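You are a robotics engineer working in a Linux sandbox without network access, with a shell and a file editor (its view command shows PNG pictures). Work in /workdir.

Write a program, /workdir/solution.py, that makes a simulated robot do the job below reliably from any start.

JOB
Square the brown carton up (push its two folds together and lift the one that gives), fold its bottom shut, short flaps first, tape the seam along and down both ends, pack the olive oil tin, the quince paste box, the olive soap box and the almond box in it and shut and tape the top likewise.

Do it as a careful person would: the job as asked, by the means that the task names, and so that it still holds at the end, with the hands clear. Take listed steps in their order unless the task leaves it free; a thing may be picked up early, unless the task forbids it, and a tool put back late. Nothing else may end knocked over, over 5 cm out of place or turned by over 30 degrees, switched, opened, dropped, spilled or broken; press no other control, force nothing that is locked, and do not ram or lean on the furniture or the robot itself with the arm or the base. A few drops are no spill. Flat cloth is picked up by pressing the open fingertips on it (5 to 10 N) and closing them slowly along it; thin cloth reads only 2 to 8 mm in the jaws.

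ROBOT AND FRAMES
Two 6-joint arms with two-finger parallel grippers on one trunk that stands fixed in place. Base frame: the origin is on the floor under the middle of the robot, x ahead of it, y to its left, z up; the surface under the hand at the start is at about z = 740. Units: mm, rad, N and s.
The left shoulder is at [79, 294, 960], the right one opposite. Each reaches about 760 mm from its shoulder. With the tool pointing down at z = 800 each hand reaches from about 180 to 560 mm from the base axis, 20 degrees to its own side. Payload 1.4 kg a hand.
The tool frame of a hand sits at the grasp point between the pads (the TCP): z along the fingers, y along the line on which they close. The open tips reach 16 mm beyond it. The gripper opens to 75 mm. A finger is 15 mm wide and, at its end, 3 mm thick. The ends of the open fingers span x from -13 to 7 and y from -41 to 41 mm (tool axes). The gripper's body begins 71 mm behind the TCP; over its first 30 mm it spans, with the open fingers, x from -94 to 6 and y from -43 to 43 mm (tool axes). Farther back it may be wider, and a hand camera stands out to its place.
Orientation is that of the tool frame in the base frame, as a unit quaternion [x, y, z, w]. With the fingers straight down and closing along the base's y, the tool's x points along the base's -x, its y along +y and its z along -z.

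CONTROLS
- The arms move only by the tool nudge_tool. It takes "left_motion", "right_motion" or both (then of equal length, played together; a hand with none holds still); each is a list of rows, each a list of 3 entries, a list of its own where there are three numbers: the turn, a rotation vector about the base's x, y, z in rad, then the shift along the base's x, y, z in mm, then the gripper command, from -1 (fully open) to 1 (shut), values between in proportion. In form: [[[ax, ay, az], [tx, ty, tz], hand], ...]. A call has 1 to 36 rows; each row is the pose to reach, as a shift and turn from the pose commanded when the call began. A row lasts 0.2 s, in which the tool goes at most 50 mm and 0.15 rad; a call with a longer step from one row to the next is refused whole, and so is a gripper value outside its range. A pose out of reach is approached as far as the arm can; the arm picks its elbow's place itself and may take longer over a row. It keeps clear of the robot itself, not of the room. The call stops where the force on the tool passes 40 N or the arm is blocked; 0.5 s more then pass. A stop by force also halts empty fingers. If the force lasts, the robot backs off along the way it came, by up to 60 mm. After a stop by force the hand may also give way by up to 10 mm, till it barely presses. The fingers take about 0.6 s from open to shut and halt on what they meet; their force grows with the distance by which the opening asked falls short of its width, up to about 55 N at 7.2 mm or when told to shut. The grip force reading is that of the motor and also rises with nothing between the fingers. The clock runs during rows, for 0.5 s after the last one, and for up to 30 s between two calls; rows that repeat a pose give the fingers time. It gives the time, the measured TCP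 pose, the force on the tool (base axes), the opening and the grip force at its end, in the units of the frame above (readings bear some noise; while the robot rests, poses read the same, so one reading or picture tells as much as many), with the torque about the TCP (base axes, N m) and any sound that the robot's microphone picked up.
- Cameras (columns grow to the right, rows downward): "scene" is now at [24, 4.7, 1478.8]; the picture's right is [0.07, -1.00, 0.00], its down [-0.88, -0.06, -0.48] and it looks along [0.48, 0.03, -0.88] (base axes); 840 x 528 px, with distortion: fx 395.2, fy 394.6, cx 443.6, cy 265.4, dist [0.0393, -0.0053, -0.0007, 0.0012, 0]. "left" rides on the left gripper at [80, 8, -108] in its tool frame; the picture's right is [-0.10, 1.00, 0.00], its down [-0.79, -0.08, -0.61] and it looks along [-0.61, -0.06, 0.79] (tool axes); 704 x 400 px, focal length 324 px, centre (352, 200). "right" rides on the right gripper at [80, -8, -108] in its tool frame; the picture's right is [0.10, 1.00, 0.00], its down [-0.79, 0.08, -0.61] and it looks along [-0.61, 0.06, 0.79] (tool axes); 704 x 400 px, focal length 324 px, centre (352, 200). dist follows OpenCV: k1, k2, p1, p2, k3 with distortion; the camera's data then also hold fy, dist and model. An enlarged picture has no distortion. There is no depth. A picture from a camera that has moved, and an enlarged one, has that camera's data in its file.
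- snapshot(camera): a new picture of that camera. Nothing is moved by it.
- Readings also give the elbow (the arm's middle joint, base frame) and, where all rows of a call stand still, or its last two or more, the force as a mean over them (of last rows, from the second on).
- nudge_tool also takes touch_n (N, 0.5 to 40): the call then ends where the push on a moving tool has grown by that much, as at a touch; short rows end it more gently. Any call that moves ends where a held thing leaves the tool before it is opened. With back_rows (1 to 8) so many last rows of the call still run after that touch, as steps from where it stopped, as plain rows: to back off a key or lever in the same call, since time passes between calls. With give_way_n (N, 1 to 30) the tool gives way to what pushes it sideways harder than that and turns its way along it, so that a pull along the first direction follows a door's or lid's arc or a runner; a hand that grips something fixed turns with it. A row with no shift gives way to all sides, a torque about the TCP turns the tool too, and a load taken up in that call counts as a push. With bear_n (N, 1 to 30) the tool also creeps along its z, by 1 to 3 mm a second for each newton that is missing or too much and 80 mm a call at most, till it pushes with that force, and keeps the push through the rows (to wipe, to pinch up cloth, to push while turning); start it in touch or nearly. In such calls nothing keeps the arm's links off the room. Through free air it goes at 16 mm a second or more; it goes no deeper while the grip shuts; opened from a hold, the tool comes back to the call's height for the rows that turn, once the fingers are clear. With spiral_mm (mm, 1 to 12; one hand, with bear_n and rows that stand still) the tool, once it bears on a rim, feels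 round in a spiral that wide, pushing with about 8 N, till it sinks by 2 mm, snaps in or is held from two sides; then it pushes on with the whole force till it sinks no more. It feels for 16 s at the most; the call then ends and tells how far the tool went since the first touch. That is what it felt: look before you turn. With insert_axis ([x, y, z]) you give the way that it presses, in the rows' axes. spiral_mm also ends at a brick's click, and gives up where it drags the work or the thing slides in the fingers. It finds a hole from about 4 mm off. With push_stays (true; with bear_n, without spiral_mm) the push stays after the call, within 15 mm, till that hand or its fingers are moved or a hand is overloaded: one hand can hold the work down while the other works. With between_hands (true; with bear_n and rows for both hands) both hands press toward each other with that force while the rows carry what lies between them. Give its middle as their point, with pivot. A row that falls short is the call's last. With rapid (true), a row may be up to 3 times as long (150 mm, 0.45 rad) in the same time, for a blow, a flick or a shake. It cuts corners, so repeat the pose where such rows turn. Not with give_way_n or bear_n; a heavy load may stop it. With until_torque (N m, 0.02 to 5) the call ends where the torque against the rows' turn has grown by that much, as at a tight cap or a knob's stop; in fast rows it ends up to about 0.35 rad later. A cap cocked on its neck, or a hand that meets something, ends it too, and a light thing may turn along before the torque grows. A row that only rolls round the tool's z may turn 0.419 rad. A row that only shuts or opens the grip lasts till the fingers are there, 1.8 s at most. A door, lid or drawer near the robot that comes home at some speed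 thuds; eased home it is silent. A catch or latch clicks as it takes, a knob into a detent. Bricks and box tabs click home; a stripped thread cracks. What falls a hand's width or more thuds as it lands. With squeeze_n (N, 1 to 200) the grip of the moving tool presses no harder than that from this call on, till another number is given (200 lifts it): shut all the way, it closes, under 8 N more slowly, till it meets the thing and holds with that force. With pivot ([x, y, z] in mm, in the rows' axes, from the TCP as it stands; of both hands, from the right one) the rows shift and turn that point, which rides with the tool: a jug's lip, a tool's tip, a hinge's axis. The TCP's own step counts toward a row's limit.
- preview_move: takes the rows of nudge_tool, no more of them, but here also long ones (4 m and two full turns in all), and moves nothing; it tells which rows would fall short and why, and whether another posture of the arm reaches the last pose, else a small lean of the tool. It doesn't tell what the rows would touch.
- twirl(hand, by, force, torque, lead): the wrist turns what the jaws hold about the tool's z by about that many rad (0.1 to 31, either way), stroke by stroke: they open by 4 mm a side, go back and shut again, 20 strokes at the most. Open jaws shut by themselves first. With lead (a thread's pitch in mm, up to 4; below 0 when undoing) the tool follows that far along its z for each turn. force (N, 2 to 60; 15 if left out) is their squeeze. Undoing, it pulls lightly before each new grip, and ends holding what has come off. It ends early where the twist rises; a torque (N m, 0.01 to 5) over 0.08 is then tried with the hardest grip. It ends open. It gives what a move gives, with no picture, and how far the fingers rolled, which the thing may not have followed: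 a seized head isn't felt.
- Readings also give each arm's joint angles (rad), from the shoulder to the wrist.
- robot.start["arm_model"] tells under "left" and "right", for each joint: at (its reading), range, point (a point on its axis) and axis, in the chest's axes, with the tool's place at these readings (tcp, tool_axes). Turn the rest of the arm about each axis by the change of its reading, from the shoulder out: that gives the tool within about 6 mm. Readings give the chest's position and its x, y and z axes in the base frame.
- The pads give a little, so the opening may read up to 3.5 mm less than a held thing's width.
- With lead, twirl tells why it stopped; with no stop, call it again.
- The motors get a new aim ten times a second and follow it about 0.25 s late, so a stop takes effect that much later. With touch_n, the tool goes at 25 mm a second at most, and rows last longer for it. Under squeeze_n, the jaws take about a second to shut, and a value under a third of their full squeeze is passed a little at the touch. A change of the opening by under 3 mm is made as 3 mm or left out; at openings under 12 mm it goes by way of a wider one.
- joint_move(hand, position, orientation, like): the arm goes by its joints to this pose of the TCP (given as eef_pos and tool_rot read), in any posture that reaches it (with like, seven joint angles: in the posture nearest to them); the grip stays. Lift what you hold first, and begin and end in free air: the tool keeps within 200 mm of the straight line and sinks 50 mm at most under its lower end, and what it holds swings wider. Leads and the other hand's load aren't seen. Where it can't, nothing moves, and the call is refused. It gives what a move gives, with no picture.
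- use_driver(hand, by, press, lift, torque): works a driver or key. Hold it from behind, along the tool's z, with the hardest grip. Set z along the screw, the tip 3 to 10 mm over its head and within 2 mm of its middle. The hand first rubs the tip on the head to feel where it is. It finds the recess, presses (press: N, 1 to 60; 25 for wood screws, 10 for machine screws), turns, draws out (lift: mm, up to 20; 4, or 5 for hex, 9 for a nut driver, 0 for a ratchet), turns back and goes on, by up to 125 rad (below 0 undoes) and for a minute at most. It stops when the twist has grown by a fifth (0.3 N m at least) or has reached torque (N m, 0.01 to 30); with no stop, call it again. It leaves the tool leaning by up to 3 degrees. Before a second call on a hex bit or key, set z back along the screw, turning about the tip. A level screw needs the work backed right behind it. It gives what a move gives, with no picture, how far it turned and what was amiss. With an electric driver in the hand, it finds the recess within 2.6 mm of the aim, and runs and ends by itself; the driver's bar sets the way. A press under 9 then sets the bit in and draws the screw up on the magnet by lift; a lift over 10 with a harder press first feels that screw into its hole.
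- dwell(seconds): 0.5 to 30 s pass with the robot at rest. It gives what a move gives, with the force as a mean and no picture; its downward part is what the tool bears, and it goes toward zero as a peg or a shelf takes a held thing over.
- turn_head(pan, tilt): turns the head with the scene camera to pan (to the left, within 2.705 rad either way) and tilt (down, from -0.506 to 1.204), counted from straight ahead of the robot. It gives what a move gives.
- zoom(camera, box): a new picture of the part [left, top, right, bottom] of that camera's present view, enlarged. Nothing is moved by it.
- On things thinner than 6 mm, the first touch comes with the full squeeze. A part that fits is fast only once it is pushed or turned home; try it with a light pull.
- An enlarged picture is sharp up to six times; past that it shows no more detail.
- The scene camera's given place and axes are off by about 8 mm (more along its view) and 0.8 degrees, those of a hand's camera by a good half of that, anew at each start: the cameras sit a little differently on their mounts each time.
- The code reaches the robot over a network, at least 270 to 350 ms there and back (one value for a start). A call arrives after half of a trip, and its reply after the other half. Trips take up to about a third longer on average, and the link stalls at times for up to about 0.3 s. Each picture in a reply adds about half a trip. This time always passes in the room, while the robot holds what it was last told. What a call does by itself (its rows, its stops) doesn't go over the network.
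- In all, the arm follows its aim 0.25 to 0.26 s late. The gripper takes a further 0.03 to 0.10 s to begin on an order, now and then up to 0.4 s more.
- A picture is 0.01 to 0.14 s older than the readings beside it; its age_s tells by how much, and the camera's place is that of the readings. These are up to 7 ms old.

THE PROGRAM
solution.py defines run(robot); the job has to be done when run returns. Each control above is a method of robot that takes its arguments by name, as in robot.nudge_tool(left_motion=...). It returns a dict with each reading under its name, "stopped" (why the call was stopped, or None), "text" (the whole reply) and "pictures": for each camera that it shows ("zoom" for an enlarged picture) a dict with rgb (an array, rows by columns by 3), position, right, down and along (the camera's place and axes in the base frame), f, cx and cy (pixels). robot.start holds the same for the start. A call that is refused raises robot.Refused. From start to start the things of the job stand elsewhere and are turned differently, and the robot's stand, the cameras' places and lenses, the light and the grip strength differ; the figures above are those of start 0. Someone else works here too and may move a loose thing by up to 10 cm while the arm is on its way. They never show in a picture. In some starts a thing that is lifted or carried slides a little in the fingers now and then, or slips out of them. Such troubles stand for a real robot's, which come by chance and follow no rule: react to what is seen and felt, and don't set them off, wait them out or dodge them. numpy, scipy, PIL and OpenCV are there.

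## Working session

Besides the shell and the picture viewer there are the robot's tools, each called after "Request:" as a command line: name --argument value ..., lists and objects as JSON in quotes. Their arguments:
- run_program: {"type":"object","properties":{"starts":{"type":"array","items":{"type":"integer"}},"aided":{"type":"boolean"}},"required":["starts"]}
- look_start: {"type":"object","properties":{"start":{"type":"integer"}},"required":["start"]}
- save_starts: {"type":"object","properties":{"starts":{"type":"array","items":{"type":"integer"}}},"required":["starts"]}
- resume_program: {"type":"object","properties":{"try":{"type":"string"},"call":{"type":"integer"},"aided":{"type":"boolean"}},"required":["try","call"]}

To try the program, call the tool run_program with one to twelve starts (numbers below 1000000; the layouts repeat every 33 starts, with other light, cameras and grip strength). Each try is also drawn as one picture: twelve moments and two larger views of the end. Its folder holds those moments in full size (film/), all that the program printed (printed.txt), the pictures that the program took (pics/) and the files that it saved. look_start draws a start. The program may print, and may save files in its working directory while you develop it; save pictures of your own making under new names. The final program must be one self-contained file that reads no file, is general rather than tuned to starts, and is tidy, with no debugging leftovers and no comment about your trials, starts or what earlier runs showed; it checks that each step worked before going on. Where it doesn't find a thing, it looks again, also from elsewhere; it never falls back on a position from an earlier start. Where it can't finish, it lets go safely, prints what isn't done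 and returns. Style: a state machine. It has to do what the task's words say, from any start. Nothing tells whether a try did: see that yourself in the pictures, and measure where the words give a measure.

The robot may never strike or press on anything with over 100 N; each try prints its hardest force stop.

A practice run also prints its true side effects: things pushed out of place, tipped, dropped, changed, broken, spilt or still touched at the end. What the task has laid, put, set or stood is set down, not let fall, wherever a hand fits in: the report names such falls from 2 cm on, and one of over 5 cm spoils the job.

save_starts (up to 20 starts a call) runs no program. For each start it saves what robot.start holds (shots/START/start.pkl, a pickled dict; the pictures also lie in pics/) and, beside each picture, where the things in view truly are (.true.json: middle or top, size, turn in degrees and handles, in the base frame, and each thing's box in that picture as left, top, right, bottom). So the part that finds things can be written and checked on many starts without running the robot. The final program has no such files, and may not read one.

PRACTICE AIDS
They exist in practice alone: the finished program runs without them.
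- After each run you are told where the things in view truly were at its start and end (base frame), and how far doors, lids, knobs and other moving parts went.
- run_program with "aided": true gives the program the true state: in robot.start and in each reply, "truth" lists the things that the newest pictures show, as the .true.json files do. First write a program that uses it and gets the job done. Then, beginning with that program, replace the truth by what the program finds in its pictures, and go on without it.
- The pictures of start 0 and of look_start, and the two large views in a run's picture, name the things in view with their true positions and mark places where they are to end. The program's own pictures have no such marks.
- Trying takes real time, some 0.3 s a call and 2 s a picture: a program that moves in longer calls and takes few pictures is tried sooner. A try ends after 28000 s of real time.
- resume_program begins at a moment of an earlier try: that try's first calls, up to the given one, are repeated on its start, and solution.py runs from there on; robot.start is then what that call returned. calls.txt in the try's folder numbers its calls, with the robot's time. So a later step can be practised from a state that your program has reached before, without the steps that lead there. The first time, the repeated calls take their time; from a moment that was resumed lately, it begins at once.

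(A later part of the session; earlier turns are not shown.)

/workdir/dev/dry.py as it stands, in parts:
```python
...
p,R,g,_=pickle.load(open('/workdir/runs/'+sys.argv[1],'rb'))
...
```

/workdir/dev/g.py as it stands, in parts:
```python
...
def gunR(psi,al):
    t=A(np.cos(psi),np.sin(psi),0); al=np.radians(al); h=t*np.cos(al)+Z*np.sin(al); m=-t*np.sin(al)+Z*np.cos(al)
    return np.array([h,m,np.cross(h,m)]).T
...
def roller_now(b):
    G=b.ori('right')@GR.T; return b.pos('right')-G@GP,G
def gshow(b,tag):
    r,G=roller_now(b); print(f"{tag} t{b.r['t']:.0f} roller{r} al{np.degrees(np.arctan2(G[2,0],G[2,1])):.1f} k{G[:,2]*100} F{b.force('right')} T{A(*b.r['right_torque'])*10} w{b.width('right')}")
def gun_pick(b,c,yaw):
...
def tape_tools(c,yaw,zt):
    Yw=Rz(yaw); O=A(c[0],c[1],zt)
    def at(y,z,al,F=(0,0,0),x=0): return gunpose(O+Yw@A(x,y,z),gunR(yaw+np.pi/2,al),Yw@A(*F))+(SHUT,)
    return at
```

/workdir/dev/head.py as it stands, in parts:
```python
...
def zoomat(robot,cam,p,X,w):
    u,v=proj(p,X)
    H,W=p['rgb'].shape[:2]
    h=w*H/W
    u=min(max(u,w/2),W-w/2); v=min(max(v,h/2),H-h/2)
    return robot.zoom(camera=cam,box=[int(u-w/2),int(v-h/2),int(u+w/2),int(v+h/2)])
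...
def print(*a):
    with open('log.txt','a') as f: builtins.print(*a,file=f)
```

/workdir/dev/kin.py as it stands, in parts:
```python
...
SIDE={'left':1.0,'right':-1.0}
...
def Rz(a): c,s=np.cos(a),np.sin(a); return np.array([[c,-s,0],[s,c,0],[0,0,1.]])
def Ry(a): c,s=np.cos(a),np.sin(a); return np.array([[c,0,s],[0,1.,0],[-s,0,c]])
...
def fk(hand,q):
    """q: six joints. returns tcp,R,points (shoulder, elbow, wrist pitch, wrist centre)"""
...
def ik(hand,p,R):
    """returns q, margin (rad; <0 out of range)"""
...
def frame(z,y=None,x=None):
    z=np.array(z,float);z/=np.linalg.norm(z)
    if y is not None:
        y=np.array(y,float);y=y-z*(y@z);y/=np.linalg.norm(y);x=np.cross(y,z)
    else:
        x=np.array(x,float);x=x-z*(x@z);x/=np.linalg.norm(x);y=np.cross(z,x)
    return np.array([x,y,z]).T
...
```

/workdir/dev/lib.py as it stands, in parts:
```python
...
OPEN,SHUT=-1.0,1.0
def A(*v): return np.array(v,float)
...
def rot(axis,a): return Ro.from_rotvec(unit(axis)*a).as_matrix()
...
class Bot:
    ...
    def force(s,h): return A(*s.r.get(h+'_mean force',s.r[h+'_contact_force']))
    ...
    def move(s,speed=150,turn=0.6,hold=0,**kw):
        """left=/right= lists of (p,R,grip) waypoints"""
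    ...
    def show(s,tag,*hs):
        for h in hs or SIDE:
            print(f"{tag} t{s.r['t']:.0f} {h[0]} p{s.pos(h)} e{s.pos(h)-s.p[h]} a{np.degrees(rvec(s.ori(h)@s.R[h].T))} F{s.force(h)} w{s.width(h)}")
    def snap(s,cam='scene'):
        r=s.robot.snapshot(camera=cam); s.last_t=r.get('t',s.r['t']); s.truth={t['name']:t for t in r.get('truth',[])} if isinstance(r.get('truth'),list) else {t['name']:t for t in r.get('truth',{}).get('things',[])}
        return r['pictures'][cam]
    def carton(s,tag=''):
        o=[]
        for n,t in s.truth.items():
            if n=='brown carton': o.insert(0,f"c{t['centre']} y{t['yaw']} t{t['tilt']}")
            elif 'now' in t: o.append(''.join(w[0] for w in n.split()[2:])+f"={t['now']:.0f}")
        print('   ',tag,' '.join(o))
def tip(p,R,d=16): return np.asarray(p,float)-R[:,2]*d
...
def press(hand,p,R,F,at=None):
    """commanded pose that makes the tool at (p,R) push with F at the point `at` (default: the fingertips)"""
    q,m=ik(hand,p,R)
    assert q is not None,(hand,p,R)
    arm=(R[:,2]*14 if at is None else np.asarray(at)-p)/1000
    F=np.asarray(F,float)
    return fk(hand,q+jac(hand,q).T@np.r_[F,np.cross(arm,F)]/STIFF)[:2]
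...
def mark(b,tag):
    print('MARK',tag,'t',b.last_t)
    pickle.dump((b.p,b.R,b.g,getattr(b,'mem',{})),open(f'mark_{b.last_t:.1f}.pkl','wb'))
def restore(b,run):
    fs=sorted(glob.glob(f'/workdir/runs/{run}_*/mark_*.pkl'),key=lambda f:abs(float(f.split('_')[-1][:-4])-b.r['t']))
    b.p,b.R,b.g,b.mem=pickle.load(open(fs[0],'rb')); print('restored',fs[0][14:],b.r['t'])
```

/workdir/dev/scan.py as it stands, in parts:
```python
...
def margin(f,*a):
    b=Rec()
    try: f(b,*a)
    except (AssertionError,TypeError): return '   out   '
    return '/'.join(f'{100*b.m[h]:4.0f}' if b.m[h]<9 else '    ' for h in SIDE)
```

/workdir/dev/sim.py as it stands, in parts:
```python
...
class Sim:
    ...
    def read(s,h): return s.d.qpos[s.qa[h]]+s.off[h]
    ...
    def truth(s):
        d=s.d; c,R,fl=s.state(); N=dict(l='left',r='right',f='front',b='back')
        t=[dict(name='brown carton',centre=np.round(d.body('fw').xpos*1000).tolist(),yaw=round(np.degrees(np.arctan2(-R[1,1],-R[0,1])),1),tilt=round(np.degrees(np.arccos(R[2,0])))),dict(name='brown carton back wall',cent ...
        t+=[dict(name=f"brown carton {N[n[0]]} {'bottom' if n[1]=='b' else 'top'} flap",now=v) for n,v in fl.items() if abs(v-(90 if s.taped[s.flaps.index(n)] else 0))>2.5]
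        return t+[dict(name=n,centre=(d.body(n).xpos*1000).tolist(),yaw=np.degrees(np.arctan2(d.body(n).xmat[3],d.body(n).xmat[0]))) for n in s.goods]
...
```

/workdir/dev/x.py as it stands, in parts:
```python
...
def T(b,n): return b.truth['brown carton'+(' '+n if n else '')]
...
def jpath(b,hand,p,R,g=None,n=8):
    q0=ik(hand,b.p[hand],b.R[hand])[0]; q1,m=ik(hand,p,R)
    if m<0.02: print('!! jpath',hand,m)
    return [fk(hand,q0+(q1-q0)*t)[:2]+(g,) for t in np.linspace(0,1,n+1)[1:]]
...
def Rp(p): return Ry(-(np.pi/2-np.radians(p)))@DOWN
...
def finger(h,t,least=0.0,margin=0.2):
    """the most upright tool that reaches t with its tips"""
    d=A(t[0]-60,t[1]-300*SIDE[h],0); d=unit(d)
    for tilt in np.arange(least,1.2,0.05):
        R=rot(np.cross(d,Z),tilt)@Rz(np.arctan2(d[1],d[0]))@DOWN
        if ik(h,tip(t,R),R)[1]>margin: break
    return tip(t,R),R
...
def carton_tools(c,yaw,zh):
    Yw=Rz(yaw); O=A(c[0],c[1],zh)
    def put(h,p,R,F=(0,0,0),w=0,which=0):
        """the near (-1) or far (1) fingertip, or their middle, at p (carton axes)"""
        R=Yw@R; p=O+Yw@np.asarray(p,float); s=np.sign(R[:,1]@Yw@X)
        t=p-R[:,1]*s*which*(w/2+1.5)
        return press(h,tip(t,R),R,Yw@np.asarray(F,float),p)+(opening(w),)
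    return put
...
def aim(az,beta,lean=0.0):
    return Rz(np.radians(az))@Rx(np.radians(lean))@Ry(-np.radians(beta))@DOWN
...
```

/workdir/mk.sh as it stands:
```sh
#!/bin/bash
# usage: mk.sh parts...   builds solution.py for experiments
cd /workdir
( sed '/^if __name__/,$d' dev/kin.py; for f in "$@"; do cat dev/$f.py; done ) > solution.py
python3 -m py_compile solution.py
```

View /workdir/m.png

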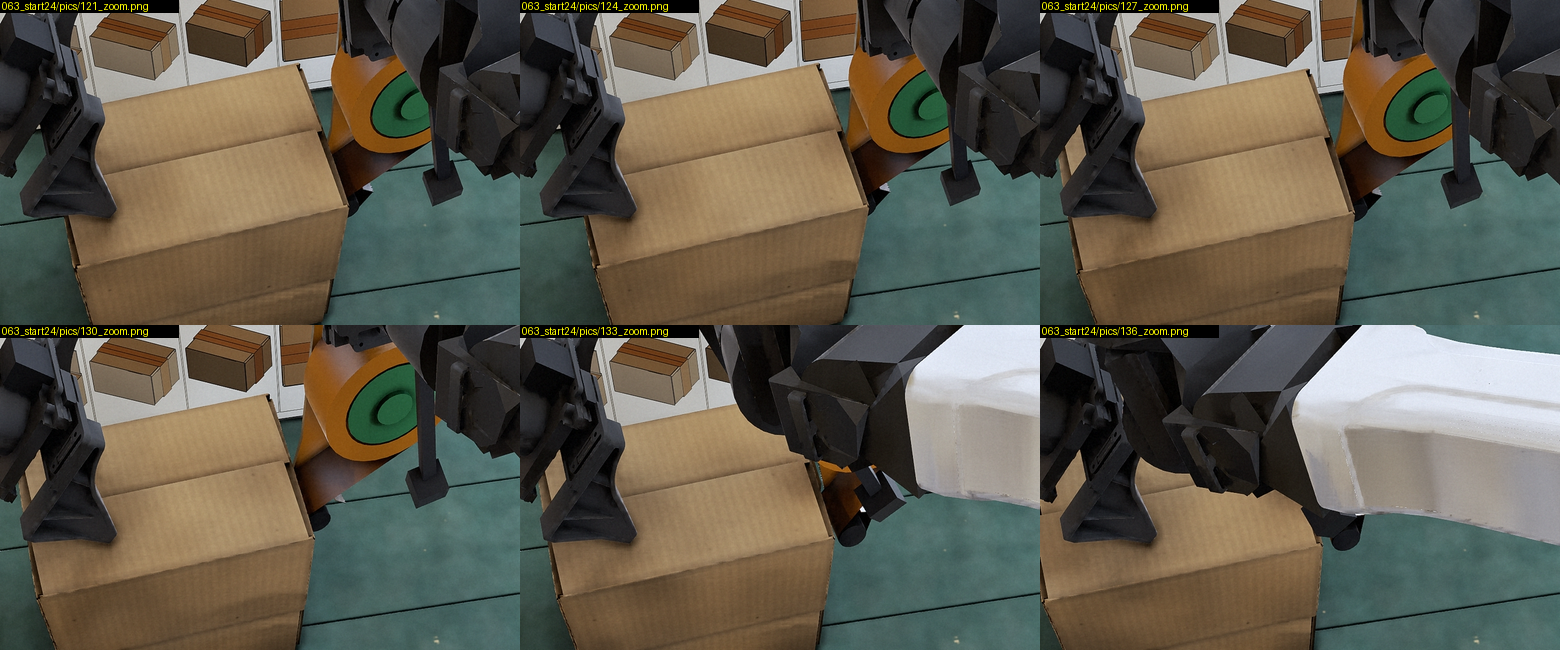

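```bash
cd /workdir; grep -n "20[78]\.. s" runs/063_start24/calls.txt; cat > dev/e2.py <<'E'
def look(b,tag,X,z=True):
    gshow(b,tag); p=b.snap(); b.carton(); g=b.truth.get('green tape gun')
    if g:
        G=roller_now(b)[1]; d=A(*g['handles'][0])-g['centre']; al=np.arctan2(d[2],np.hypot(d[0],d[1])*np.sign(d[1]))+0.152
        G=gunR(np.arctan2(G[1,2],G[0,2])+np.pi/2,al); m,yaw=b.now=(A(*T(b,'')['centre'])+Rz(np.radians(T(b,'')['yaw']+90))@X*76.7,np.radians(T(b,'')['yaw']+90)) if 'brown carton' in b.truth else b.now
        r=A(*g['centre'])-G@A(137,55,0); print('    gun',Rz(-yaw)@(r-A(m[0],m[1],918)),round(np.degrees(al)),g['tilt'],'off',r-roller_now(b)[0],'L',b.force('left'))
    if z: zoomat(b.robot,'scene',p,X,220)
def run(robot):
    b=Bot(robot); restore(b,'063'); b.snap(); c,yaw=A(484.5,-62),np.radians(5)
    put=carton_tools(c,yaw,916.5)
    def hold(y,Fy=0,F=14,z=4): return put('left',A(0,y,z),aim(-90,50),(0,-Fy,-F),75)
    b.move(left=[hold(70,0,0,4),hold(70,0,0,50),hold(10,0,0,50),hold(10,0,6,8),hold(10)],speed=80,hold=1)
    at=tape_tools(c,yaw,918+12); X0=A(484,-100,900)
    b.move(right=at(-150,-65,88),hold=2); look(b,'before',X0); mark(b,'gun')
    b.move(right=at(-126,-65,88),speed=40,hold=2); look(b,'near',X0,0)
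    b.move(right=at(-126,-65,88,(0,6,0)),left=hold(10,5),speed=40,hold=2); look(b,'wall',X0,0)
    for z in (-45,-25,-10):
        b.move(right=at(-126,z,88,(0,6,3)),speed=40,hold=2); look(b,'up',X0,0)
    b.move(right=at(-125,3,85,(0,6,3)),speed=40,hold=2); look(b,'edge',X0)
    b.move(right=at(-118,11,80,(0,6,-2)),speed=40,hold=2); look(b,'edge',X0)
    b.move(right=at(-105,12,72,(0,4,-7)),speed=40,hold=2); look(b,'over',X0)
    b.move(right=at(-80,12,65,(0,4,-8)),speed=40,hold=2); look(b,'top',X0); mark(b,'top')
E
./mk.sh head lib x g e2
```

```text
86:86 208.0 s nudge_tool
87:87 208.3 s snapshot
88:88 208.7 s zoom
```

Request:
resume_program --try "063_start24" --call 88 --aided true

```text
start 24: the program ran to its end; ended at 243 s after 27 calls; force stops 0; side effects: produce carton back bottom is still touched; produce carton front bottom is still touched; parcel gun is still touched; picture: runs/064_start24/film.png
truly, at the start (base frame, mm): brown carton middle [476.0, -173.0, 742.0], turned -91.0 degrees; olive oil tin middle [433.0, 90.0, 759.0], turned -55.0 degrees; brown carton inside top [431.0, -172.0, 818.0], turned -91.0 degrees; quince paste box middle [453.0, 250.0, 756.0], turned -12.0 degrees; olive soap box middle [578.0, 66.0, 755.0], turned 79.0 degrees; almond box middle [581.0, 227.0, 759.0], turned -165.0 degrees; brown carton left bottom flap middle [391.0, -136.0, 748.0], turned to 0.0 degrees (shut 90.0, open 0.0); brown carton front bottom flap middle [387.0, -171.0, 742.0], turned to 0.0 degrees (shut 90.0, open 0.0); brown carton left wall middle [476.0, -137.0, 748.0], turned to 2.0 degrees (shut 90.0, open 0.0); brown carton back bottom flap middle [385.0, -321.0, 751.0], turned to 0.0 degrees (shut 90.0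, open 0.0); brown carton back wall middle [474.0, -322.0, 751.0], turned to 178.0 degrees (shut 90.0, open 0.0); brown carton left top flap middle [561.0, -138.0, 748.0], turned to 0.0 degrees (shut 90.0, open 0.0); brown carton front top flap middle [565.0, -174.0, 742.0], turned to 0.0 degrees (shut 90.0, open 0.0); brown carton back top flap middle [563.0, -323.0, 751.0], turned to 0.0 degrees (shut 90.0, open 0.0); green tape gun middle [520.0, -512.0, 769.0], turned 15.0 degrees
truly, at the end (base frame, mm): brown carton middle [413.0, -49.0, 866.0], turned -81.0 degrees; olive oil tin middle [346.0, 324.0, 759.0], turned -56.0 degrees; brown carton inside top [488.0, -37.0, 911.0], turned -81.0 degrees; quince paste box middle [453.0, 250.0, 756.0], turned -12.0 degrees; olive soap box middle [601.0, 222.0, 755.0], turned 41.0 degrees; almond box middle [595.0, 291.0, 759.0], turned -165.0 degrees; brown carton front bottom flap middle [450.0, -43.0, 917.0], turned to 90.4 degrees (shut 90.0, open 0.0); brown carton back bottom flap middle [528.0, -38.0, 917.0], turned to 90.4 degrees (shut 90.0, open 0.0); brown carton right bottom flap middle [501.0, -113.0, 911.0], turned to 93.5 degrees (shut 90.0, open 0.0); green tape gun middle [491.0, -108.0, 1081.0], turned -77.0 degrees; brown carton left bottom flap middle [476.0, 32.0, 910.0], turned to 94.3 degrees (shut 90.0, open 0.0); brown carton back wall middle [565.0, -32.0, 866.0], turned to 92.6 degrees (shut 90.0, open 0.0); brown carton right wall middle [506.0, -151.0, 866.0], turned to 87.4 degrees (shut 90.0, open 0.0); brown carton left wall middle [472.0, 70.0, 866.0], turned to 87.4 degrees (shut 90.0, open 0.0); brown carton front top flap middle [413.0, -49.0, 778.0], turned to 0.0 degrees (shut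 90.0, open 0.0); brown carton right top flap middle [505.0, -151.0, 782.0], turned to 0.1 degrees (shut 90.0, open 0.0)
truly, parts that move: brown carton left bottom flap turns from 90 (shut) to 0 (open) degrees: 0 at the start, 0 to 94.6 on the way, 94.3 at the end; brown carton front bottom flap turns from 90 (shut) to 0 (open) degrees: 0 at the start, 0 to 90.4 on the way, 90.4 at the end; brown carton left wall turns from 90 (shut) to 0 (open) degrees: 2 at the start, 2 to 87.5 on the way, 87.4 at the end; brown carton back bottom flap turns from 90 (shut) to 0 (open) degrees: 0 at the start, 0 to 90.4 on the way, 90.4 at the end; brown carton back wall turns from 90 (shut) to 0 (open) degrees: 178 at the start, 92.5 to 178 on the way, 92.6 at the end; brown carton left top flap turns from 90 (shut) to 0 (open) degrees: 0 at the start, 0 to 0 on the way, 0 at the end; brown carton front top flap turns from 90 (shut) to 0 (open) degrees: 0 at the start, 0 to 0.7 on the way, 0 at the end; brown carton back top flap turns from 90 (shut) to 0 (open) degrees: 0 at the start, 0 to 0 on the way, 0 at the end
```

```bash
cd /workdir; ./lg 44; ./pm 6 3 520 zoom
```

```text
/workdir/runs/064_start24
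restored 063_start24/mark_208.0.pkl 208.7
before t217 roller[ 509.2 -208.7  877. ] al88.0 k[99.6  8.8  2.9] F[ 1.1  0.5 -2.9] T[ 0.8 -0.1 -0.3] w21.8
     c[408.0, -67.0, 866.0] y-84.0 t90 lbf=94 fbf=87 bbf=90 lw=87 bw=93 rbf=94 rw=87 ltf=0 ftf=1
    gun [-37050.6   7334.7     23.4] 88 90 off [   5.7 -184.3   64.4] L [-1.9  1.2 13.9]
MARK gun t 216.6
near t220 roller[ 505.3 -186.1  876. ] al88.3 k[99.6  8.7  2.8] F[-1.4 -1.1 -3.5] T[ 0.5 -0.1  0.6] w21.8
     c[408.0, -67.0, 866.0] y-84.0 t90 lbf=94 fbf=87 bbf=90 lw=87 bw=93 rbf=94 rw=87 ltf=0 ftf=1
    gun [-37052.6   7355.      22.3] 88 90 off [   5.4 -186.9   64.4] L [-1.5  0.9 13.8]
wall t222 roller[ 502.6 -170.   877.8] al90.6 k[99.3 11.2  2.8] F[-0.9 -5.6 -3.8] T[-7.7 -0.9  0.2] w21.8
     c[407.0, -56.0, 866.0] y-84.0 t90 fbf=86 bbf=90 lbf=94 rbf=94 bw=93 lw=87 rw=87 ftf=1 ltf=0
    gun [-37048.6   7350.9     21.3] 90 90 off [  11.6 -195.6   61.5] L [-2.1  1.1 11.8]
  >> ['heard: rip']
up t226 roller[ 518.9 -160.6  912.3] al91.8 k[99.  10.9  8.5] F[ 0.5 -3.5 -6.6] T[-7.2 -0.9 -0.6] w21.8
     c[412.0, -51.0, 866.0] y-82.0 t90 fbf=84 bbf=90 rbf=94 lbf=94 bw=92 rw=88 lw=88 ftf=0 rtf=0
    gun [-37056.    7349.      53.3] 90 93 off [   3.9 -199.    58.9] L [-1.9  1.1 12.1]
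  >> ['heard: rip']
up t228 roller[ 520.9 -160.7  933.3] al91.8 k[99.  10.9  9.2] F[ 1.  -3.7 -7.2] T[-7.1 -1.  -1.1] w21.8
     c[412.0, -51.0, 866.0] y-82.0 t90 fbf=84 bbf=90 rbf=94 lbf=94 bw=92 rw=88 lw=88 ftf=0 rtf=0
    gun [-37054.    7348.7     74.3] 90 93 off [   3.9 -199.    59. ] L [-2.2  1.4 12.2]
up t230 roller[ 515.4 -112.5  967.4] al97.7 k[97.3 19.  13. ] F[-0.3  0.  -5.1] T[-0.3 -0.6  0.1] w21.8
     c[413.0, -49.0, 866.0] y-81.0 t90 fbf=83 bbf=90 rbf=94 lbf=94 bw=93 rw=87 lw=87 ftf=0 rtf=0
    gun [-37045.9   7382.5    101.2] 93 96 off [  18.6 -208.4   51.7] L [-1.6  1.3 12.4]
edge t232 roller[ 515.3 -105.8  982.3] al95.7 k[97.  19.8 14.2] F[-1.7 -0.8 -6.5] T[ 0.6 -0.6  0.1] w21.8
     c[413.0, -49.0, 866.0] y-81.0 t90 fbf=83 bbf=90 rbf=94 lbf=94 bw=93 rw=87 lw=87 ftf=0 rtf=0
    gun [-37044.9   7393.7    118.2] 91 96 off [  17.8 -203.9   53.9] L [-2.2  1.4 12.2]
edge t235 roller[ 496.  -104.7  958.3] al90.3 k[97.7 20.7  5.4] F[-2.4 -1.8 -4.7] T[ 1.5 -0.5  0.3] w21.8
     c[413.0, -49.0, 866.0] y-81.0 t90 fbf=83 bbf=90 rbf=94 lbf=94 bw=93 rw=87 lw=87 ftf=0 rtf=0
    gun [-37053.7   7409.5    102.3] 90 91 off [  26.1 -190.8   62. ] L [-1.8  0.9 11.6]
  >> ['heard: rip']
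over t239 roller[ 496.2 -103.8  947.6] al81.2 k[98.3 18.2  3.2] F[-2.1 -1.4  0.4] T[2.5 1.7 0.4] w21.8
     c[413.0, -49.0, 866.0] y-81.0 t90 fbf=90 bbf=90 rbf=94 lbf=94 bw=93 rw=87 lw=87 ftf=0 rtf=0
    gun [-37055.5   7432.2    101.7] 80 90 off [  20.4 -169.5   72.1] L [-0.3  0.5 11.4]
top t242 roller[499.7 -88.9 946.6] al73.1 k[98.5 16.5  4.2] F[-2.5 -2.7  1.2] T[-1.4  1.1  0.3] w21.8
     c[413.0, -49.0, 866.0] y-81.0 t90 fbf=90 bbf=90 rbf=94 lbf=94 bw=93 rw=87 lw=87 ftf=0 rtf=0
    gun [-37053.8   7463.8    105. ] 72 91 off [  13.8 -153.    76.4] L [-0.8  0.3 11.6]
MARK top t 242.4
```

View /workdir/m.png

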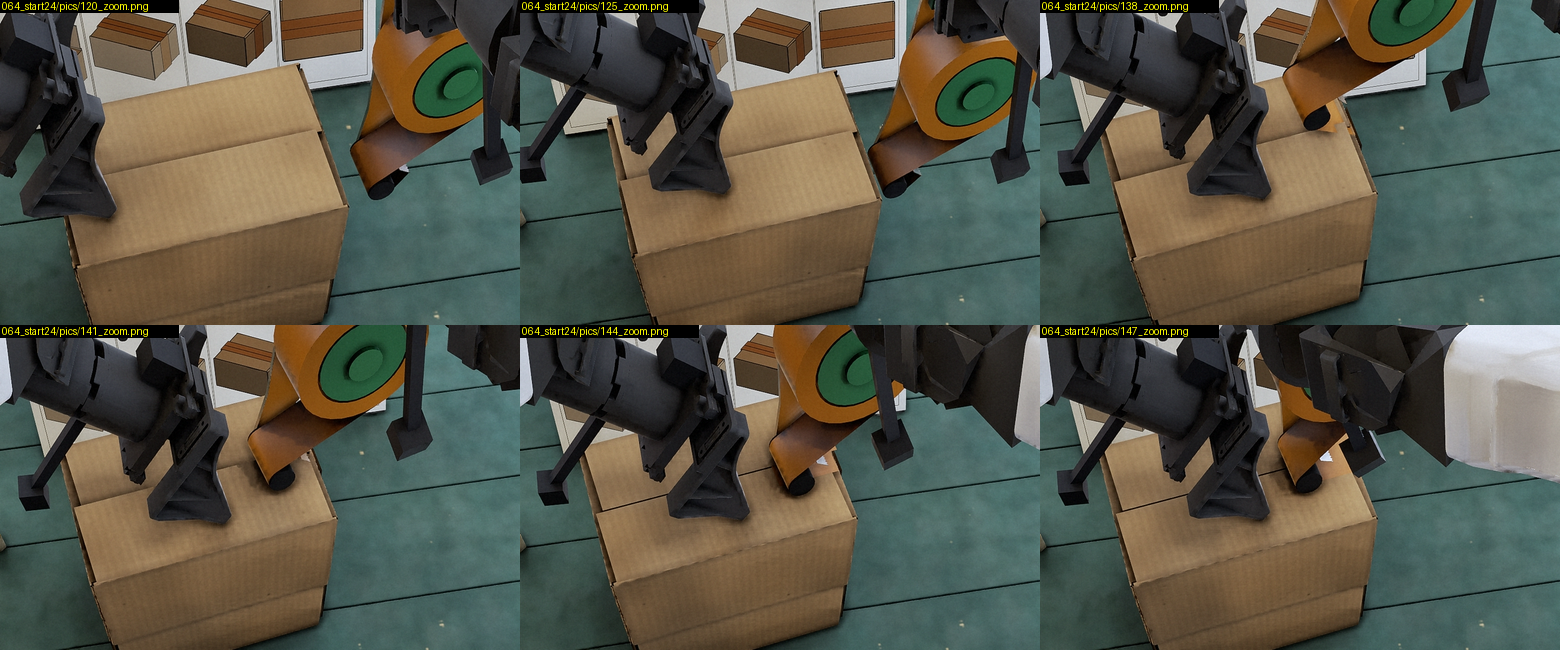

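```bash
cd /workdir; cat > zc <<'E'
#!/bin/bash
# zc n cols x0 y0 x1 y1 (fractions) width: crops of the last n zooms
python3 - "$@" <<'P'
import sys,glob
from PIL import Image,ImageDraw
n,cols=map(int,sys.argv[1:3]); x0,y0,x1,y1=map(float,sys.argv[3:7]); w=int(sys.argv[7])
d=sorted(glob.glob('/workdir/runs/*'))[-1]; fs=sorted(glob.glob(d+'/pics/*_zoom.png'))[-n:]
W,H=Image.open(fs[0]).size; h=int(w*(y1-y0)*H/((x1-x0)*W)); M=Image.new('RGB',(w*cols,h*((len(fs)+cols-1)//cols)))
for i,f in enumerate(fs):
    im=Image.open(f).convert('RGB'); W,H=im.size; im=im.crop((int(x0*W),int(y0*H),int(x1*W),int(y1*H))).resize((w,h),Image.BICUBIC); ImageDraw.Draw(im).text((2,2),f[-12:-9],fill='yellow'); M.paste(im,(i%cols*w,i//cols*h))
M.save('/workdir/m.png')
P
E
chmod +x zc; ./zc 4 2 0.4 0.15 0.75 0.62 560
```

```text
(no output)
```

View /workdir/m.png

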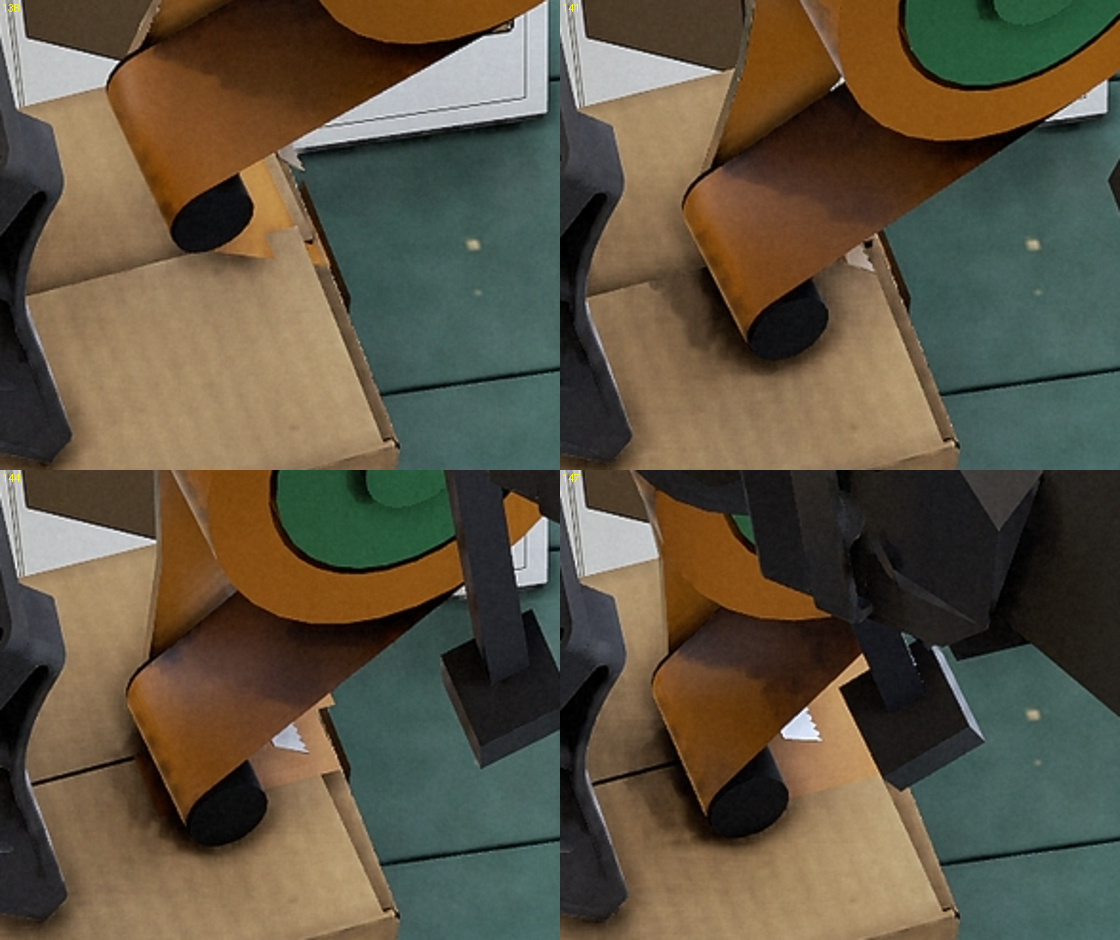

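```bash
cd /workdir; cat dev/scan.py; cat dev/dry.py | head -60; cat > dev/tp.py <<'E'
import sys,itertools
exec(open('dev/kin.py').read().split('if __name__')[0]); exec(open('dev/lib.py').read()); exec(open('dev/x.py').read()); exec(open('dev/g.py').read())
PATH=[(-150,-70,88),(-126,0,85),(-100,12,70),(0,12,55),(110,12,40),(125,0,35),(125,-70,35),(130,-70,65)]
def gp(c,yaw,zt,y,z,al,tau,gh=180):
    G=gunR(yaw+np.pi/2,al); r=A(c[0],c[1],zt)+Rz(yaw)@A(0,y,z)
    return r+G@A(gh,38,6),G@frame([-np.sin(tau),0,np.cos(tau)],y=[0,-1,0]),r,G
if __name__=='__main__':
  for tau in (0,15,30):
    print('tau',tau)
    for yaw in (30,45,60,75,90):
        best=[]
        for cx in range(380,561,20):
            for cy in range(-200,161,20):
                m=min(ik('right',*gp((cx,cy),np.radians(yaw),zt,*w,np.radians(tau))[:2])[1] for zt in (918,845) for w in PATH)
                best.append((round(m,2),cx,cy))
        best.sort(reverse=True); ok=[b for b in best if b[0]>0.1]
        print(yaw,len(ok),[tuple(map(float,b)) for b in best[:4]], ok and (min(b[1] for b in ok),max(b[1] for b in ok),min(b[2] for b in ok),max(b[2] for b in ok)))
E
python3 dev/tp.py
```

```text
import sys,os,numpy as np,builtins
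sys.path.insert(0,'/workdir'); os.chdir('/tmp')
import solution as S
from solution import A,Rz,SIDE,Ro,Z,X,Y
S.print=lambda *a:None
class Rec(S.Bot):
    """records the least joint margin of the waypoints"""
    def __init__(s): s.m={h:9 for h in SIDE}; s.p={h:A(350,SIDE[h]*200,1000) for h in SIDE}; s.R={h:S.Rp(60) for h in SIDE}; s.g={h:0 for h in SIDE}; s.mem={}
    def move(s,**k):
        for h in SIDE:
            if h in k:
                for w in ([k[h]] if isinstance(k[h],tuple) else k[h]):
                    w=tuple(w)+(None,None)
                    if w[0] is not None: s.p[h]=w[0]
                    if w[1] is not None: s.R[h]=w[1]
                    s.m[h]=min(s.m[h],S.ik(h,s.p[h],s.R[h])[1])
    def show(s,*a):pass
    snap=carton=show
def margin(f,*a):
    b=Rec()
    try: f(b,*a)
    except (AssertionError,TypeError): return '   out   '
    return '/'.join(f'{100*b.m[h]:4.0f}' if b.m[h]<9 else '    ' for h in SIDE)
"""dry run of solution.py with a perfect fake robot: reports reach trouble"""
import sys,pickle,os,numpy as np,json
sys.path.insert(0,'/workdir')
from scipy.spatial.transform import Rotation as Ro
os.chdir('/tmp')
import solution as S, builtins
S.print=lambda *a: builtins.print(*a) if a and str(a[0]).startswith('!!') else None
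class Fake:
    class Refused(Exception): pass
    def __init__(s,p,R,truth):
        s.p=dict(p); s.R=dict(R); s.truth=truth; s.start=s.reply()
    def reply(s):
        r={'t':0.0,'stopped':None,'text':'','truth':s.truth,'pictures':{c:None for c in('scene','left','right')}}
        for h in s.p: r.update({h+'_eef_pos':s.p[h],h+'_tool_rot':Ro.from_matrix(s.R[h]).as_quat(),h+'_grip_width':20,h+'_grip_force':0,h+'_contact_force':[0,0,0],h+'_torque':[0,0,0]})
        return r
    def snapshot(s,**k): return s.reply()
    def dwell(s,**k): return s.reply()
    def zoom(s,**k): return s.reply()
    def nudge_tool(s,**k):
        for h in s.p:
            if h+'_motion' in k: w=k[h+'_motion'][-1]; s.p[h]=s.p[h]+w[1]; s.R[h]=Ro.from_rotvec(w[0]).as_matrix()@s.R[h]
        return s.reply()
p,R,g,_=pickle.load(open('/workdir/runs/'+sys.argv[1],'rb'))
truth=[dict(name='brown carton',centre=[370,-43,866],yaw=-92,tilt=90),dict(name='brown carton back wall',centre=[524,-48,866]),dict(name='green tape gun',centre=[520,-512,769],yaw=15,handles=[[436,-553,769]])]
_mid=S.mid; S.mid=lambda b: getattr(b,'want',None) or _mid(b)
S.run(Fake(p,R,truth))
tau 0
30 131 [(0.62, 560.0, 60.0), (0.61, 560.0, 40.0), (0.6, 560.0, 20.0), (0.59, 560.0, 0.0)] (380, 560, -180, 120)
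45 116 [(0.75, 540.0, 140.0), (0.74, 560.0, 140.0), (0.72, 520.0, 140.0), (0.71, 560.0, 120.0)] (380, 560, -80, 160)
60 65 [(0.48, 500.0, 160.0), (0.47, 480.0, 160.0), (0.45, 460.0, 160.0), (0.45, 440.0, 160.0)] (380, 560, 0, 160)
75 12 [(0.21, 460.0, 160.0), (0.2, 440.0, 160.0), (0.2, 420.0, 160.0), (0.19, 400.0, 160.0)] (380, 480, 120, 160)
90 0 [(-0.03, 380.0, 160.0), (-0.04, 400.0, 160.0), (-0.08, 400.0, 140.0), (-0.09, 380.0, 140.0)] []
tau 15
30 134 [(0.75, 560.0, -80.0), (0.74, 560.0, -100.0), (0.73, 560.0, -60.0), (0.72, 560.0, -40.0)] (380, 560, -200, 60)
45 177 [(0.81, 520.0, 60.0), (0.8, 520.0, 80.0), (0.8, 520.0, 40.0), (0.79, 540.0, 40.0)] (380, 560, -200, 140)
60 119 [(0.83, 420.0, 160.0), (0.79, 400.0, 160.0), (0.78, 400.0, 140.0), (0.77, 440.0, 140.0)] (380, 540, -140, 160)
75 44 [(0.56, 380.0, 160.0), (0.51, 380.0, 140.0), (0.5, 400.0, 140.0), (0.49, 400.0, 160.0)] (380, 460, -40, 160)
90 3 [(0.19, 380.0, 100.0), (0.15, 380.0, 80.0), (0.11, 380.0, 60.0), (0.06, 400.0, 40.0)] (380, 380, 60, 100)
tau 30
30 94 [(0.64, 540.0, -200.0), (0.62, 540.0, -180.0), (0.61, 560.0, -140.0), (0.61, 560.0, -160.0)] (380, 560, -200, -20)
45 116 [(0.67, 500.0, -120.0), (0.67, 500.0, -140.0), (0.66, 500.0, -100.0), (0.64, 500.0, -80.0)] (380, 520, -200, 80)
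60 85 [(0.68, 440.0, -20.0), (0.68, 440.0, -40.0), (0.66, 440.0, 0.0), (0.63, 420.0, 60.0)] (380, 480, -200, 160)
75 21 [(0.56, 380.0, 40.0), (0.56, 380.0, 20.0), (0.47, 380.0, 60.0), (0.47, 380.0, 0.0)] (380, 420, -100, 100)
90 0 [(-0.16, 380.0, -60.0), (-0.16, 380.0, -80.0), (-0.17, 380.0, -40.0), (-0.17, 380.0, -100.0)] []
```

```bash
cd /workdir; cat > dev/col.py <<'E'
def capsules(h,p,R,w=75):
    q,m=ik(h,p,R)
    if q is None: return None,m
    _,_,(S,E,W4,W)=fk(h,q); Aq=Rz(-SIDE[h]*q[0]); E2=E+Aq@Ry(q[1]+q[2])@A(-60,0,0)
    t=lambda *v:p+R@A(*v)
    return [(S-Z*100,S,50),(S,E,38),(E,E2,42),(E2,W4,35),(W4,W,38),(W,t(-44,0,-110),36),(t(-70,0,-86),t(-20,0,-86),45),(t(-44,w/2,-60),t(-3,w/2,8),14),(t(-44,-w/2,-60),t(-3,-w/2,8),14),(t(6,0,-120),t(82,0,-122),22)],m
def guncaps(r,G):
    t=lambda *v:r+G@A(*v)
    return [(t(0,0,-14),t(0,0,14),15),(t(20,10,0),t(107,62,0),30),(t(107,62,0),t(108,62,0),55),(t(163,38,0),t(285,38,0),18)]
TRUNK=[(A(0,0,860),A(0,0,1480),45)]
TS=np.linspace(0,1,7)
def dist(a,b):
    pa=np.array([s[0]+(s[1]-s[0])*t for s in a for t in TS]); ra=np.repeat([s[2] for s in a],7)
    pb=np.array([s[0]+(s[1]-s[0])*t for s in b for t in TS]); rb=np.repeat([s[2] for s in b],7)
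    return (np.linalg.norm(pa[:,None]-pb[None],axis=2)-ra[:,None]-rb[None]).min()
E
cat > dev/tp2.py <<'E'
exec(open('dev/tp.py').read().split('if __name__')[0]); exec(open('dev/col.py').read())
REST=[(-30,12,65),(40,12,55),(110,12,42),(125,0,40),(125,-70,40),(130,-70,65)]
tau=np.radians(15)
for yaw in (20,30,45,60):
  out=[]
  for cx in range(400,541,35):
    for cy in range(-160,81,40):
        c=(cx,cy); Yw=Rz(np.radians(yaw)); res=[]
        m=min(ik('right',*gp(c,np.radians(yaw),zt,*w,tau)[:2])[1] for zt in (918,845) for w in PATH)
        if m<0.25: continue
        for zt in (918,845):
            gs=[]
            for w in REST:
                p,R,r,G=gp(c,np.radians(yaw),zt,*w,tau); gs+=capsules('right',p,R,22)[0]+guncaps(r,G)
            best=(-99,)
            for yc in (0,60):
              for az in (-90,-120,-150,-180):
                for be in (30,45,60):
                    R=Yw@aim(az,be); p=tip(A(cx,cy,zt)+Yw@A(58,yc,0),R); cs,ml=capsules('left',p,R,20)
                    if ml<0.2: continue
                    d=min(dist(cs[:7]+cs[9:],gs),dist(gs,TRUNK))
                    if d>best[0]: best=(int(d),yc,az,be,round(float(ml),2))
            res.append(best)
        out.append((min(res[0][0],res[1][0]),cx,cy,round(float(m),2),res))
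  out.sort(reverse=True); print('yaw',yaw)
  for o in out[:7]: print('  ',o)
E
python3 dev/tp2.py
```

```text
Traceback (most recent call last):
  File "/workdir/dev/tp2.py", line 1, in <module>
    exec(open('dev/tp.py').read().split('if __name__')[0]); exec(open('dev/col.py').read())
    ~~~~^^^^^^^^^^^^^^^^^^^^^^^^^^^^^^^^^^^^^^^^^^^^^^^^^^
  File "<string>", line 2
    exec(open('dev/kin.py').read().split('
                                         ^
SyntaxError: unterminated string literal (detected at line 2)
```

```bash
cd /workdir; sed -i "1s/.*/exec(open('dev\/tp.py').read().rsplit('if __name__',1)[0]); exec(open('dev\/col.py').read())/" dev/tp2.py; python3 dev/tp2.py
```

```text
yaw 20
   (-6, 400, -80, 0.33, [(-6, 60, -120, 60, 0.53), (-3, 60, -120, 60, 0.53)])
   (-13, 400, -120, 0.35, [(-13, 60, -120, 60, 0.57), (-3, 60, -120, 60, 0.57)])
   (-15, 400, -160, 0.37, [(-15, 60, -120, 60, 0.61), (-3, 60, -120, 60, 0.61)])
   (-17, 400, -40, 0.32, [(-17, 60, -120, 60, 0.51), (-3, 60, -120, 60, 0.51)])
   (-19, 435, -80, 0.39, [(-19, 60, -120, 60, 0.52), (-3, 60, -120, 60, 0.52)])
   (-22, 435, -120, 0.42, [(-22, 60, -120, 60, 0.55), (-3, 60, -120, 60, 0.55)])
   (-24, 435, -160, 0.44, [(-24, 60, -120, 60, 0.59), (-3, 60, -120, 60, 0.59)])
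yaw 30
   (-3, 470, -160, 0.55, [(-3, 60, -120, 60, 0.68), (-3, 60, -120, 60, 0.68)])
   (-3, 435, -120, 0.52, [(-3, 60, -120, 60, 0.66), (-3, 60, -120, 60, 0.66)])
   (-3, 435, -160, 0.54, [(-3, 60, -120, 60, 0.71), (-3, 60, -120, 60, 0.71)])
   (-3, 400, -40, 0.42, [(-3, 60, -120, 60, 0.58), (-3, 60, -120, 60, 0.58)])
   (-3, 400, -80, 0.43, [(-3, 60, -120, 60, 0.63), (-3, 60, -120, 60, 0.63)])
   (-3, 400, -120, 0.44, [(-3, 60, -120, 60, 0.68), (-1, 60, -150, 60, 0.35)])
   (-3, 400, -160, 0.45, [(-3, 60, -120, 60, 0.74), (10, 60, -150, 60, 0.41)])
yaw 45
   (12, 505, -80, 0.48, [(12, 60, -150, 60, 0.23), (12, 60, -150, 60, 0.49)])
   (12, 505, -120, 0.39, [(12, 60, -150, 60, 0.31), (12, 60, -150, 60, 0.51)])
   (12, 470, -80, 0.48, [(12, 60, -150, 60, 0.46), (12, 60, -150, 60, 0.5)])
   (12, 470, -120, 0.39, [(12, 60, -150, 60, 0.51), (12, 60, -150, 60, 0.51)])
   (12, 470, -160, 0.3, [(12, 60, -150, 60, 0.54), (12, 60, -150, 60, 0.54)])
   (12, 435, -40, 0.59, [(12, 60, -150, 60, 0.47), (12, 60, -150, 60, 0.49)])
   (12, 435, -80, 0.49, [(12, 60, -150, 60, 0.5), (12, 60, -150, 60, 0.5)])
yaw 60
   (12, 505, 40, 0.51, [(12, 60, -150, 60, 0.5), (12, 60, -150, 60, 0.5)])
   (12, 505, 0, 0.41, [(12, 60, -150, 60, 0.52), (12, 60, -150, 60, 0.52)])
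   (12, 505, -40, 0.32, [(12, 60, -150, 60, 0.55), (12, 60, -150, 60, 0.55)])
   (12, 470, 40, 0.5, [(12, 60, -150, 60, 0.5), (12, 60, -150, 60, 0.5)])
   (12, 470, 0, 0.41, [(12, 60, -150, 60, 0.53), (12, 60, -150, 60, 0.53)])
   (12, 470, -40, 0.32, [(12, 60, -150, 60, 0.57), (12, 60, -150, 60, 0.57)])
   (12, 435, 0, 0.42, [(12, 60, -150, 60, 0.53), (12, 60, -150, 60, 0.53)])
```

```bash
cd /workdir; cat > /tmp/s1.py <<'E'
exec(open('/workdir/dev/scan.py').read())
for yaw in (30,40,50):
    print('yaw',yaw,'  stand | shorts b,t | shut b,t | astride | turn')
    for cx in (380,420,460):
        for cy in (-100,-50,0,50):
            c=A(cx,cy); a=np.radians(yaw)
            print(cx,f'{cy:4d}',margin(S.stand,A(470,-50),0,c,a),'|',margin(S.shorts,c,a,916.5),margin(S.shorts,c,a,843),'|',margin(S.shut,c,a,916.5),margin(S.shut,c,a,843),'|',margin(S.astride,c,a,916.5,10),'|',margin(S.turn,A(cx,cy,866),a,817))
E
python3 /tmp/s1.py
```

```text
yaw 30   stand | shorts b,t | shut b,t | astride | turnTraceback (most recent call last):
  File "/tmp/s1.py", line 7, in <module>
    print(cx,f'{cy:4d}',margin(S.stand,A(470,-50),0,c,a),'|',margin(S.shorts,c,a,916.5),margin(S.shorts,c,a,843),'|',margin(S.shut,c,a,916.5),margin(S.shut,c,a,843),'|',margin(S.astride,c,a,916.5,10),'|',margin(S.turn,A(cx,cy,866),a,817))
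                        ~~~~~~^^^^^^^^^^^^^^^^^^^^^^^^^^
  File "<string>", line 21, in margin
  File "/workdir/solution.py", line 253, in stand
    if min(b.width(h) for h in SIDE)<1.5: raise SystemExit('missed')
       ~~~^^^^^^^^^^^^^^^^^^^^^^^^^^
  File "/workdir/solution.py", line 253, in <genexpr>
    if min(b.width(h) for h in SIDE)<1.5: raise SystemExit('missed')
           ~~~~~~~^^^
  File "/workdir/solution.py", line 104, in width
    def width(s,h): return s.r[h+'_grip_width']
                           ^^^
AttributeError: 'Rec' object has no attribute 'r'. Did you mean: 'R'?
```

```bash
cd /workdir; sed -i 's/    def show(s,\*a):pass/    def show(s,*a):pass\n    def width(s,h): return 3/' dev/scan.py; python3 /tmp/s1.py
```

```text
yaw 30   stand | shorts b,t | shut b,t | astride | turn
380 -100  -43/   6 |   61/  15   55/  44 |   -2/ -21  -33/  -3 |   71/     |    out   
380  -50  -23/   6 |   67/  23   46/  52 |  -16/  -5  -53/  17 |   71/     |    out   
380    0  -13/   6 |   66/  29   41/  58 |  -32/  11  -73/  38 |   71/     |    out   
380   50  -10/   6 |   68/  33   42/  62 |  -47/  27  -90/  54 |   70/     |    out   
420 -100  -35/   6 |   55/   5   67/  35 |    7/ -34  -21/  -5 |   71/     |    out   
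420  -50  -14/   6 |   62/  12   58/  42 |   -4/ -19  -36/   9 |   71/     |    out   
420    0   -1/   6 |   66/  16   54/  47 |  -14/  -4  -51/  24 |   71/     |    out   
420   50    9/   6 |   68/  16   54/  50 |  -23/   9  -62/  38 |   70/     |    out   
460 -100  -28/   6 |   46/ -16   71/  22 |    out      -9/ -23 |   70/     |    out   
460  -50   -5/   6 |   55/ -11   72/  29 |    out     -21/  -9 |   70/     |    out   
460    0   10/   6 |    out      68/  32 |    out     -32/   5 |   70/     |    out   
460   50   22/  -8 |    out      68/  31 |    out     -40/  16 |   70/     |    out   
yaw 40   stand | shorts b,t | shut b,t | astride | turn
380 -100  -50/   6 |   62/  -9   53/  20 |    0/ -47  -31/ -22 |   71/     |    out   
380  -50  -57/   6 |   65/   4   41/  34 |  -16/ -36  -52/  -8 |   72/     |    out   
380    0  -35/   6 |   58/   8   32/  39 |  -35/ -26  -79/   4 |   72/     |    out   
380   50  -30/   6 |   56/   8   29/  41 |  -62/ -16 -118/  15 |   69/     |    out   
420 -100  -34/   6 |   56/ -32   62/   6 |    out     -21/ -37 |   71/     |    out   
420  -50  -52/   6 |   64/ -17   50/  21 |    out     -38/ -27 |   71/     |    out   
420    0  -29/   6 |    out      43/  24 |    out     -57/ -18 |   71/     |    out   
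420   50  -16/   6 |    out      39/  23 |    out     -74/ -11 |   71/     |    out   
460 -100  -39/   6 |    out       out    |    out       out    |   70/     |    out   
460  -50  -50/   6 |    out      62/  -5 |    out       out    |   71/     |    out   
460    0  -23/  -7 |    out       out    |    out       out    |   71/     |    out   
460   50   -7/ -26 |    out       out    |    out       out    |   71/     |    out   
yaw 50   stand | shorts b,t | shut b,t | astride | turn
380 -100  -79/   6 |    out      57/ -12 |    6/ -87  -22/ -44 |   71/     |    out   
380  -50  -75/   6 |   66/ -35   42/   3 |    out     -44/ -38 |   71/     |    out   
380    0  -65/   6 |   57/ -25   31/  17 |    out     -75/ -34 |   72/     |    out   
380   50  -45/   6 |    out      24/  15 |    out    -216/ -35 |   67/     |    out   
420 -100  -84/   6 |    out       out    |    out       out    |   71/     |    out   
420  -50  -52/   6 |    out       out    |    out       out    |   71/     |    out   
420    0  -65/   6 |    out       out    |    out       out    |   72/     |    out   
420   50  -39/ -14 |    out       out    |    out       out    |   72/     |    out   
460 -100  -91/   3 |    out       out    |    out       out    |   70/     |    out   
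460  -50  -45/ -10 |    out       out    |    out       out    |   71/     |    out   
460    0  -71/ -25 |    out       out    |    out       out    |   71/     |    out   
460   50  -36/ -45 |    out       out    |    out       out    |   71/     |    out   
```

```bash
cd /workdir; cat >> dev/g.py <<'E'
def where(b):
    if 'brown carton' in b.truth:
        t=T(b,''); a=np.radians(t['yaw']+90); b.mem['now']=(A(*t['centre'])+Rz(a)@X*76.7)[:2],a
    return b.mem['now']
def look(b,tag,z=True,zt=918):
    gshow(b,tag); p=b.snap(); b.carton(); g=b.truth.get('green tape gun'); m,yaw=where(b); O=A(m[0],m[1],zt)
    G=roller_now(b)[1]; psi=np.arctan2(G[1,2],G[0,2])+np.pi/2; off=None
    if g:
        d=A(*g['handles'][0])-g['centre']; al=np.degrees(np.arctan2(d[2],d@Rz(psi)@X)+0.152)
        G2=rot(Rz(psi)@X,np.radians(90-g['tilt']))@gunR(psi,al)
        r=A(*g['centre'])-G2@A(137,55,0); off=r-roller_now(b)[0]; print('    gun',Rz(-yaw)@(r-O),round(al),g['tilt'],'off',Rz(-yaw)@off,'L',Rz(-yaw)@b.force('left'),'R',Rz(-yaw)@b.force('right'))
    if z: zoomat(b.robot,'scene',p,O-Z*20,240)
    return off
def swivel(b,c,yaw,c1,yaw1,zh,y=70):
    def pose(h,t,F,z=4):
        m=c+(c1-c)*t; a=yaw+(yaw1-yaw)*t
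        if h=='left': return carton_tools(m,a,zh)('left',A(0,y,z),aim(-90,50),-Z*F,75)
        p,R=finger(h,A(m[0],m[1],zh)+Rz(a)@A(-25,-75,z),0.6); return press(h,p,R,-Z*F)+(SHUT,)
    b.move(right=jpath(b,'right',*pose('right',0,0,50)))
    b.move(right=pose('right',0,7),left=pose('left',0,10),speed=80,hold=1)
    b.move(**{h:[pose(h,t,F) for t in np.linspace(0,1.1,7)[1:]] for h,F in (('left',10),('right',7))},speed=60,turn=0.3,hold=1); b.snap(); b.carton('swivel'); b.show('swivel')
    b.move(right=pose('right',1.1,0,90),left=pose('left',1,12),speed=100,hold=1); b.snap(); b.carton('swivel')
E
cat > dev/e2.py <<'E'
def run(robot):
    b=Bot(robot); restore(b,'058'); b.snap(); c,yaw=where(b)
    swivel(b,c,yaw,A(450,-60),np.radians(48),916.5); c,yaw=where(b)
    put=carton_tools(c,yaw,916.5)
    def hold(y,Fy=0,F=14,z=4): return put('left',A(0,y,z),aim(-90,50),(0,-Fy,-F),75)
    b.move(left=[hold(70,0,0,4),hold(70,0,0,50),hold(20,0,0,50),hold(20,0,6,8),hold(20,0,16)],speed=80,hold=1)
    b.move(right=jpath(b,'right',A(380,-330,1050),Rp(60)))
    gun_pick(b,A(520,-512),np.radians(15)); b.snap(); c,yaw=where(b)
    at=tape_tools(c,yaw,918)
    b.move(right=jpath(b,'right',*at(-190,30,80),12),turn=0.5,hold=2); gshow(b,'swung')
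    b.move(right=at(-150,-55,88),hold=2); look(b,'before'); mark(b,'gun')
E
./mk.sh head lib x g e2
```

```text
(no output)
```

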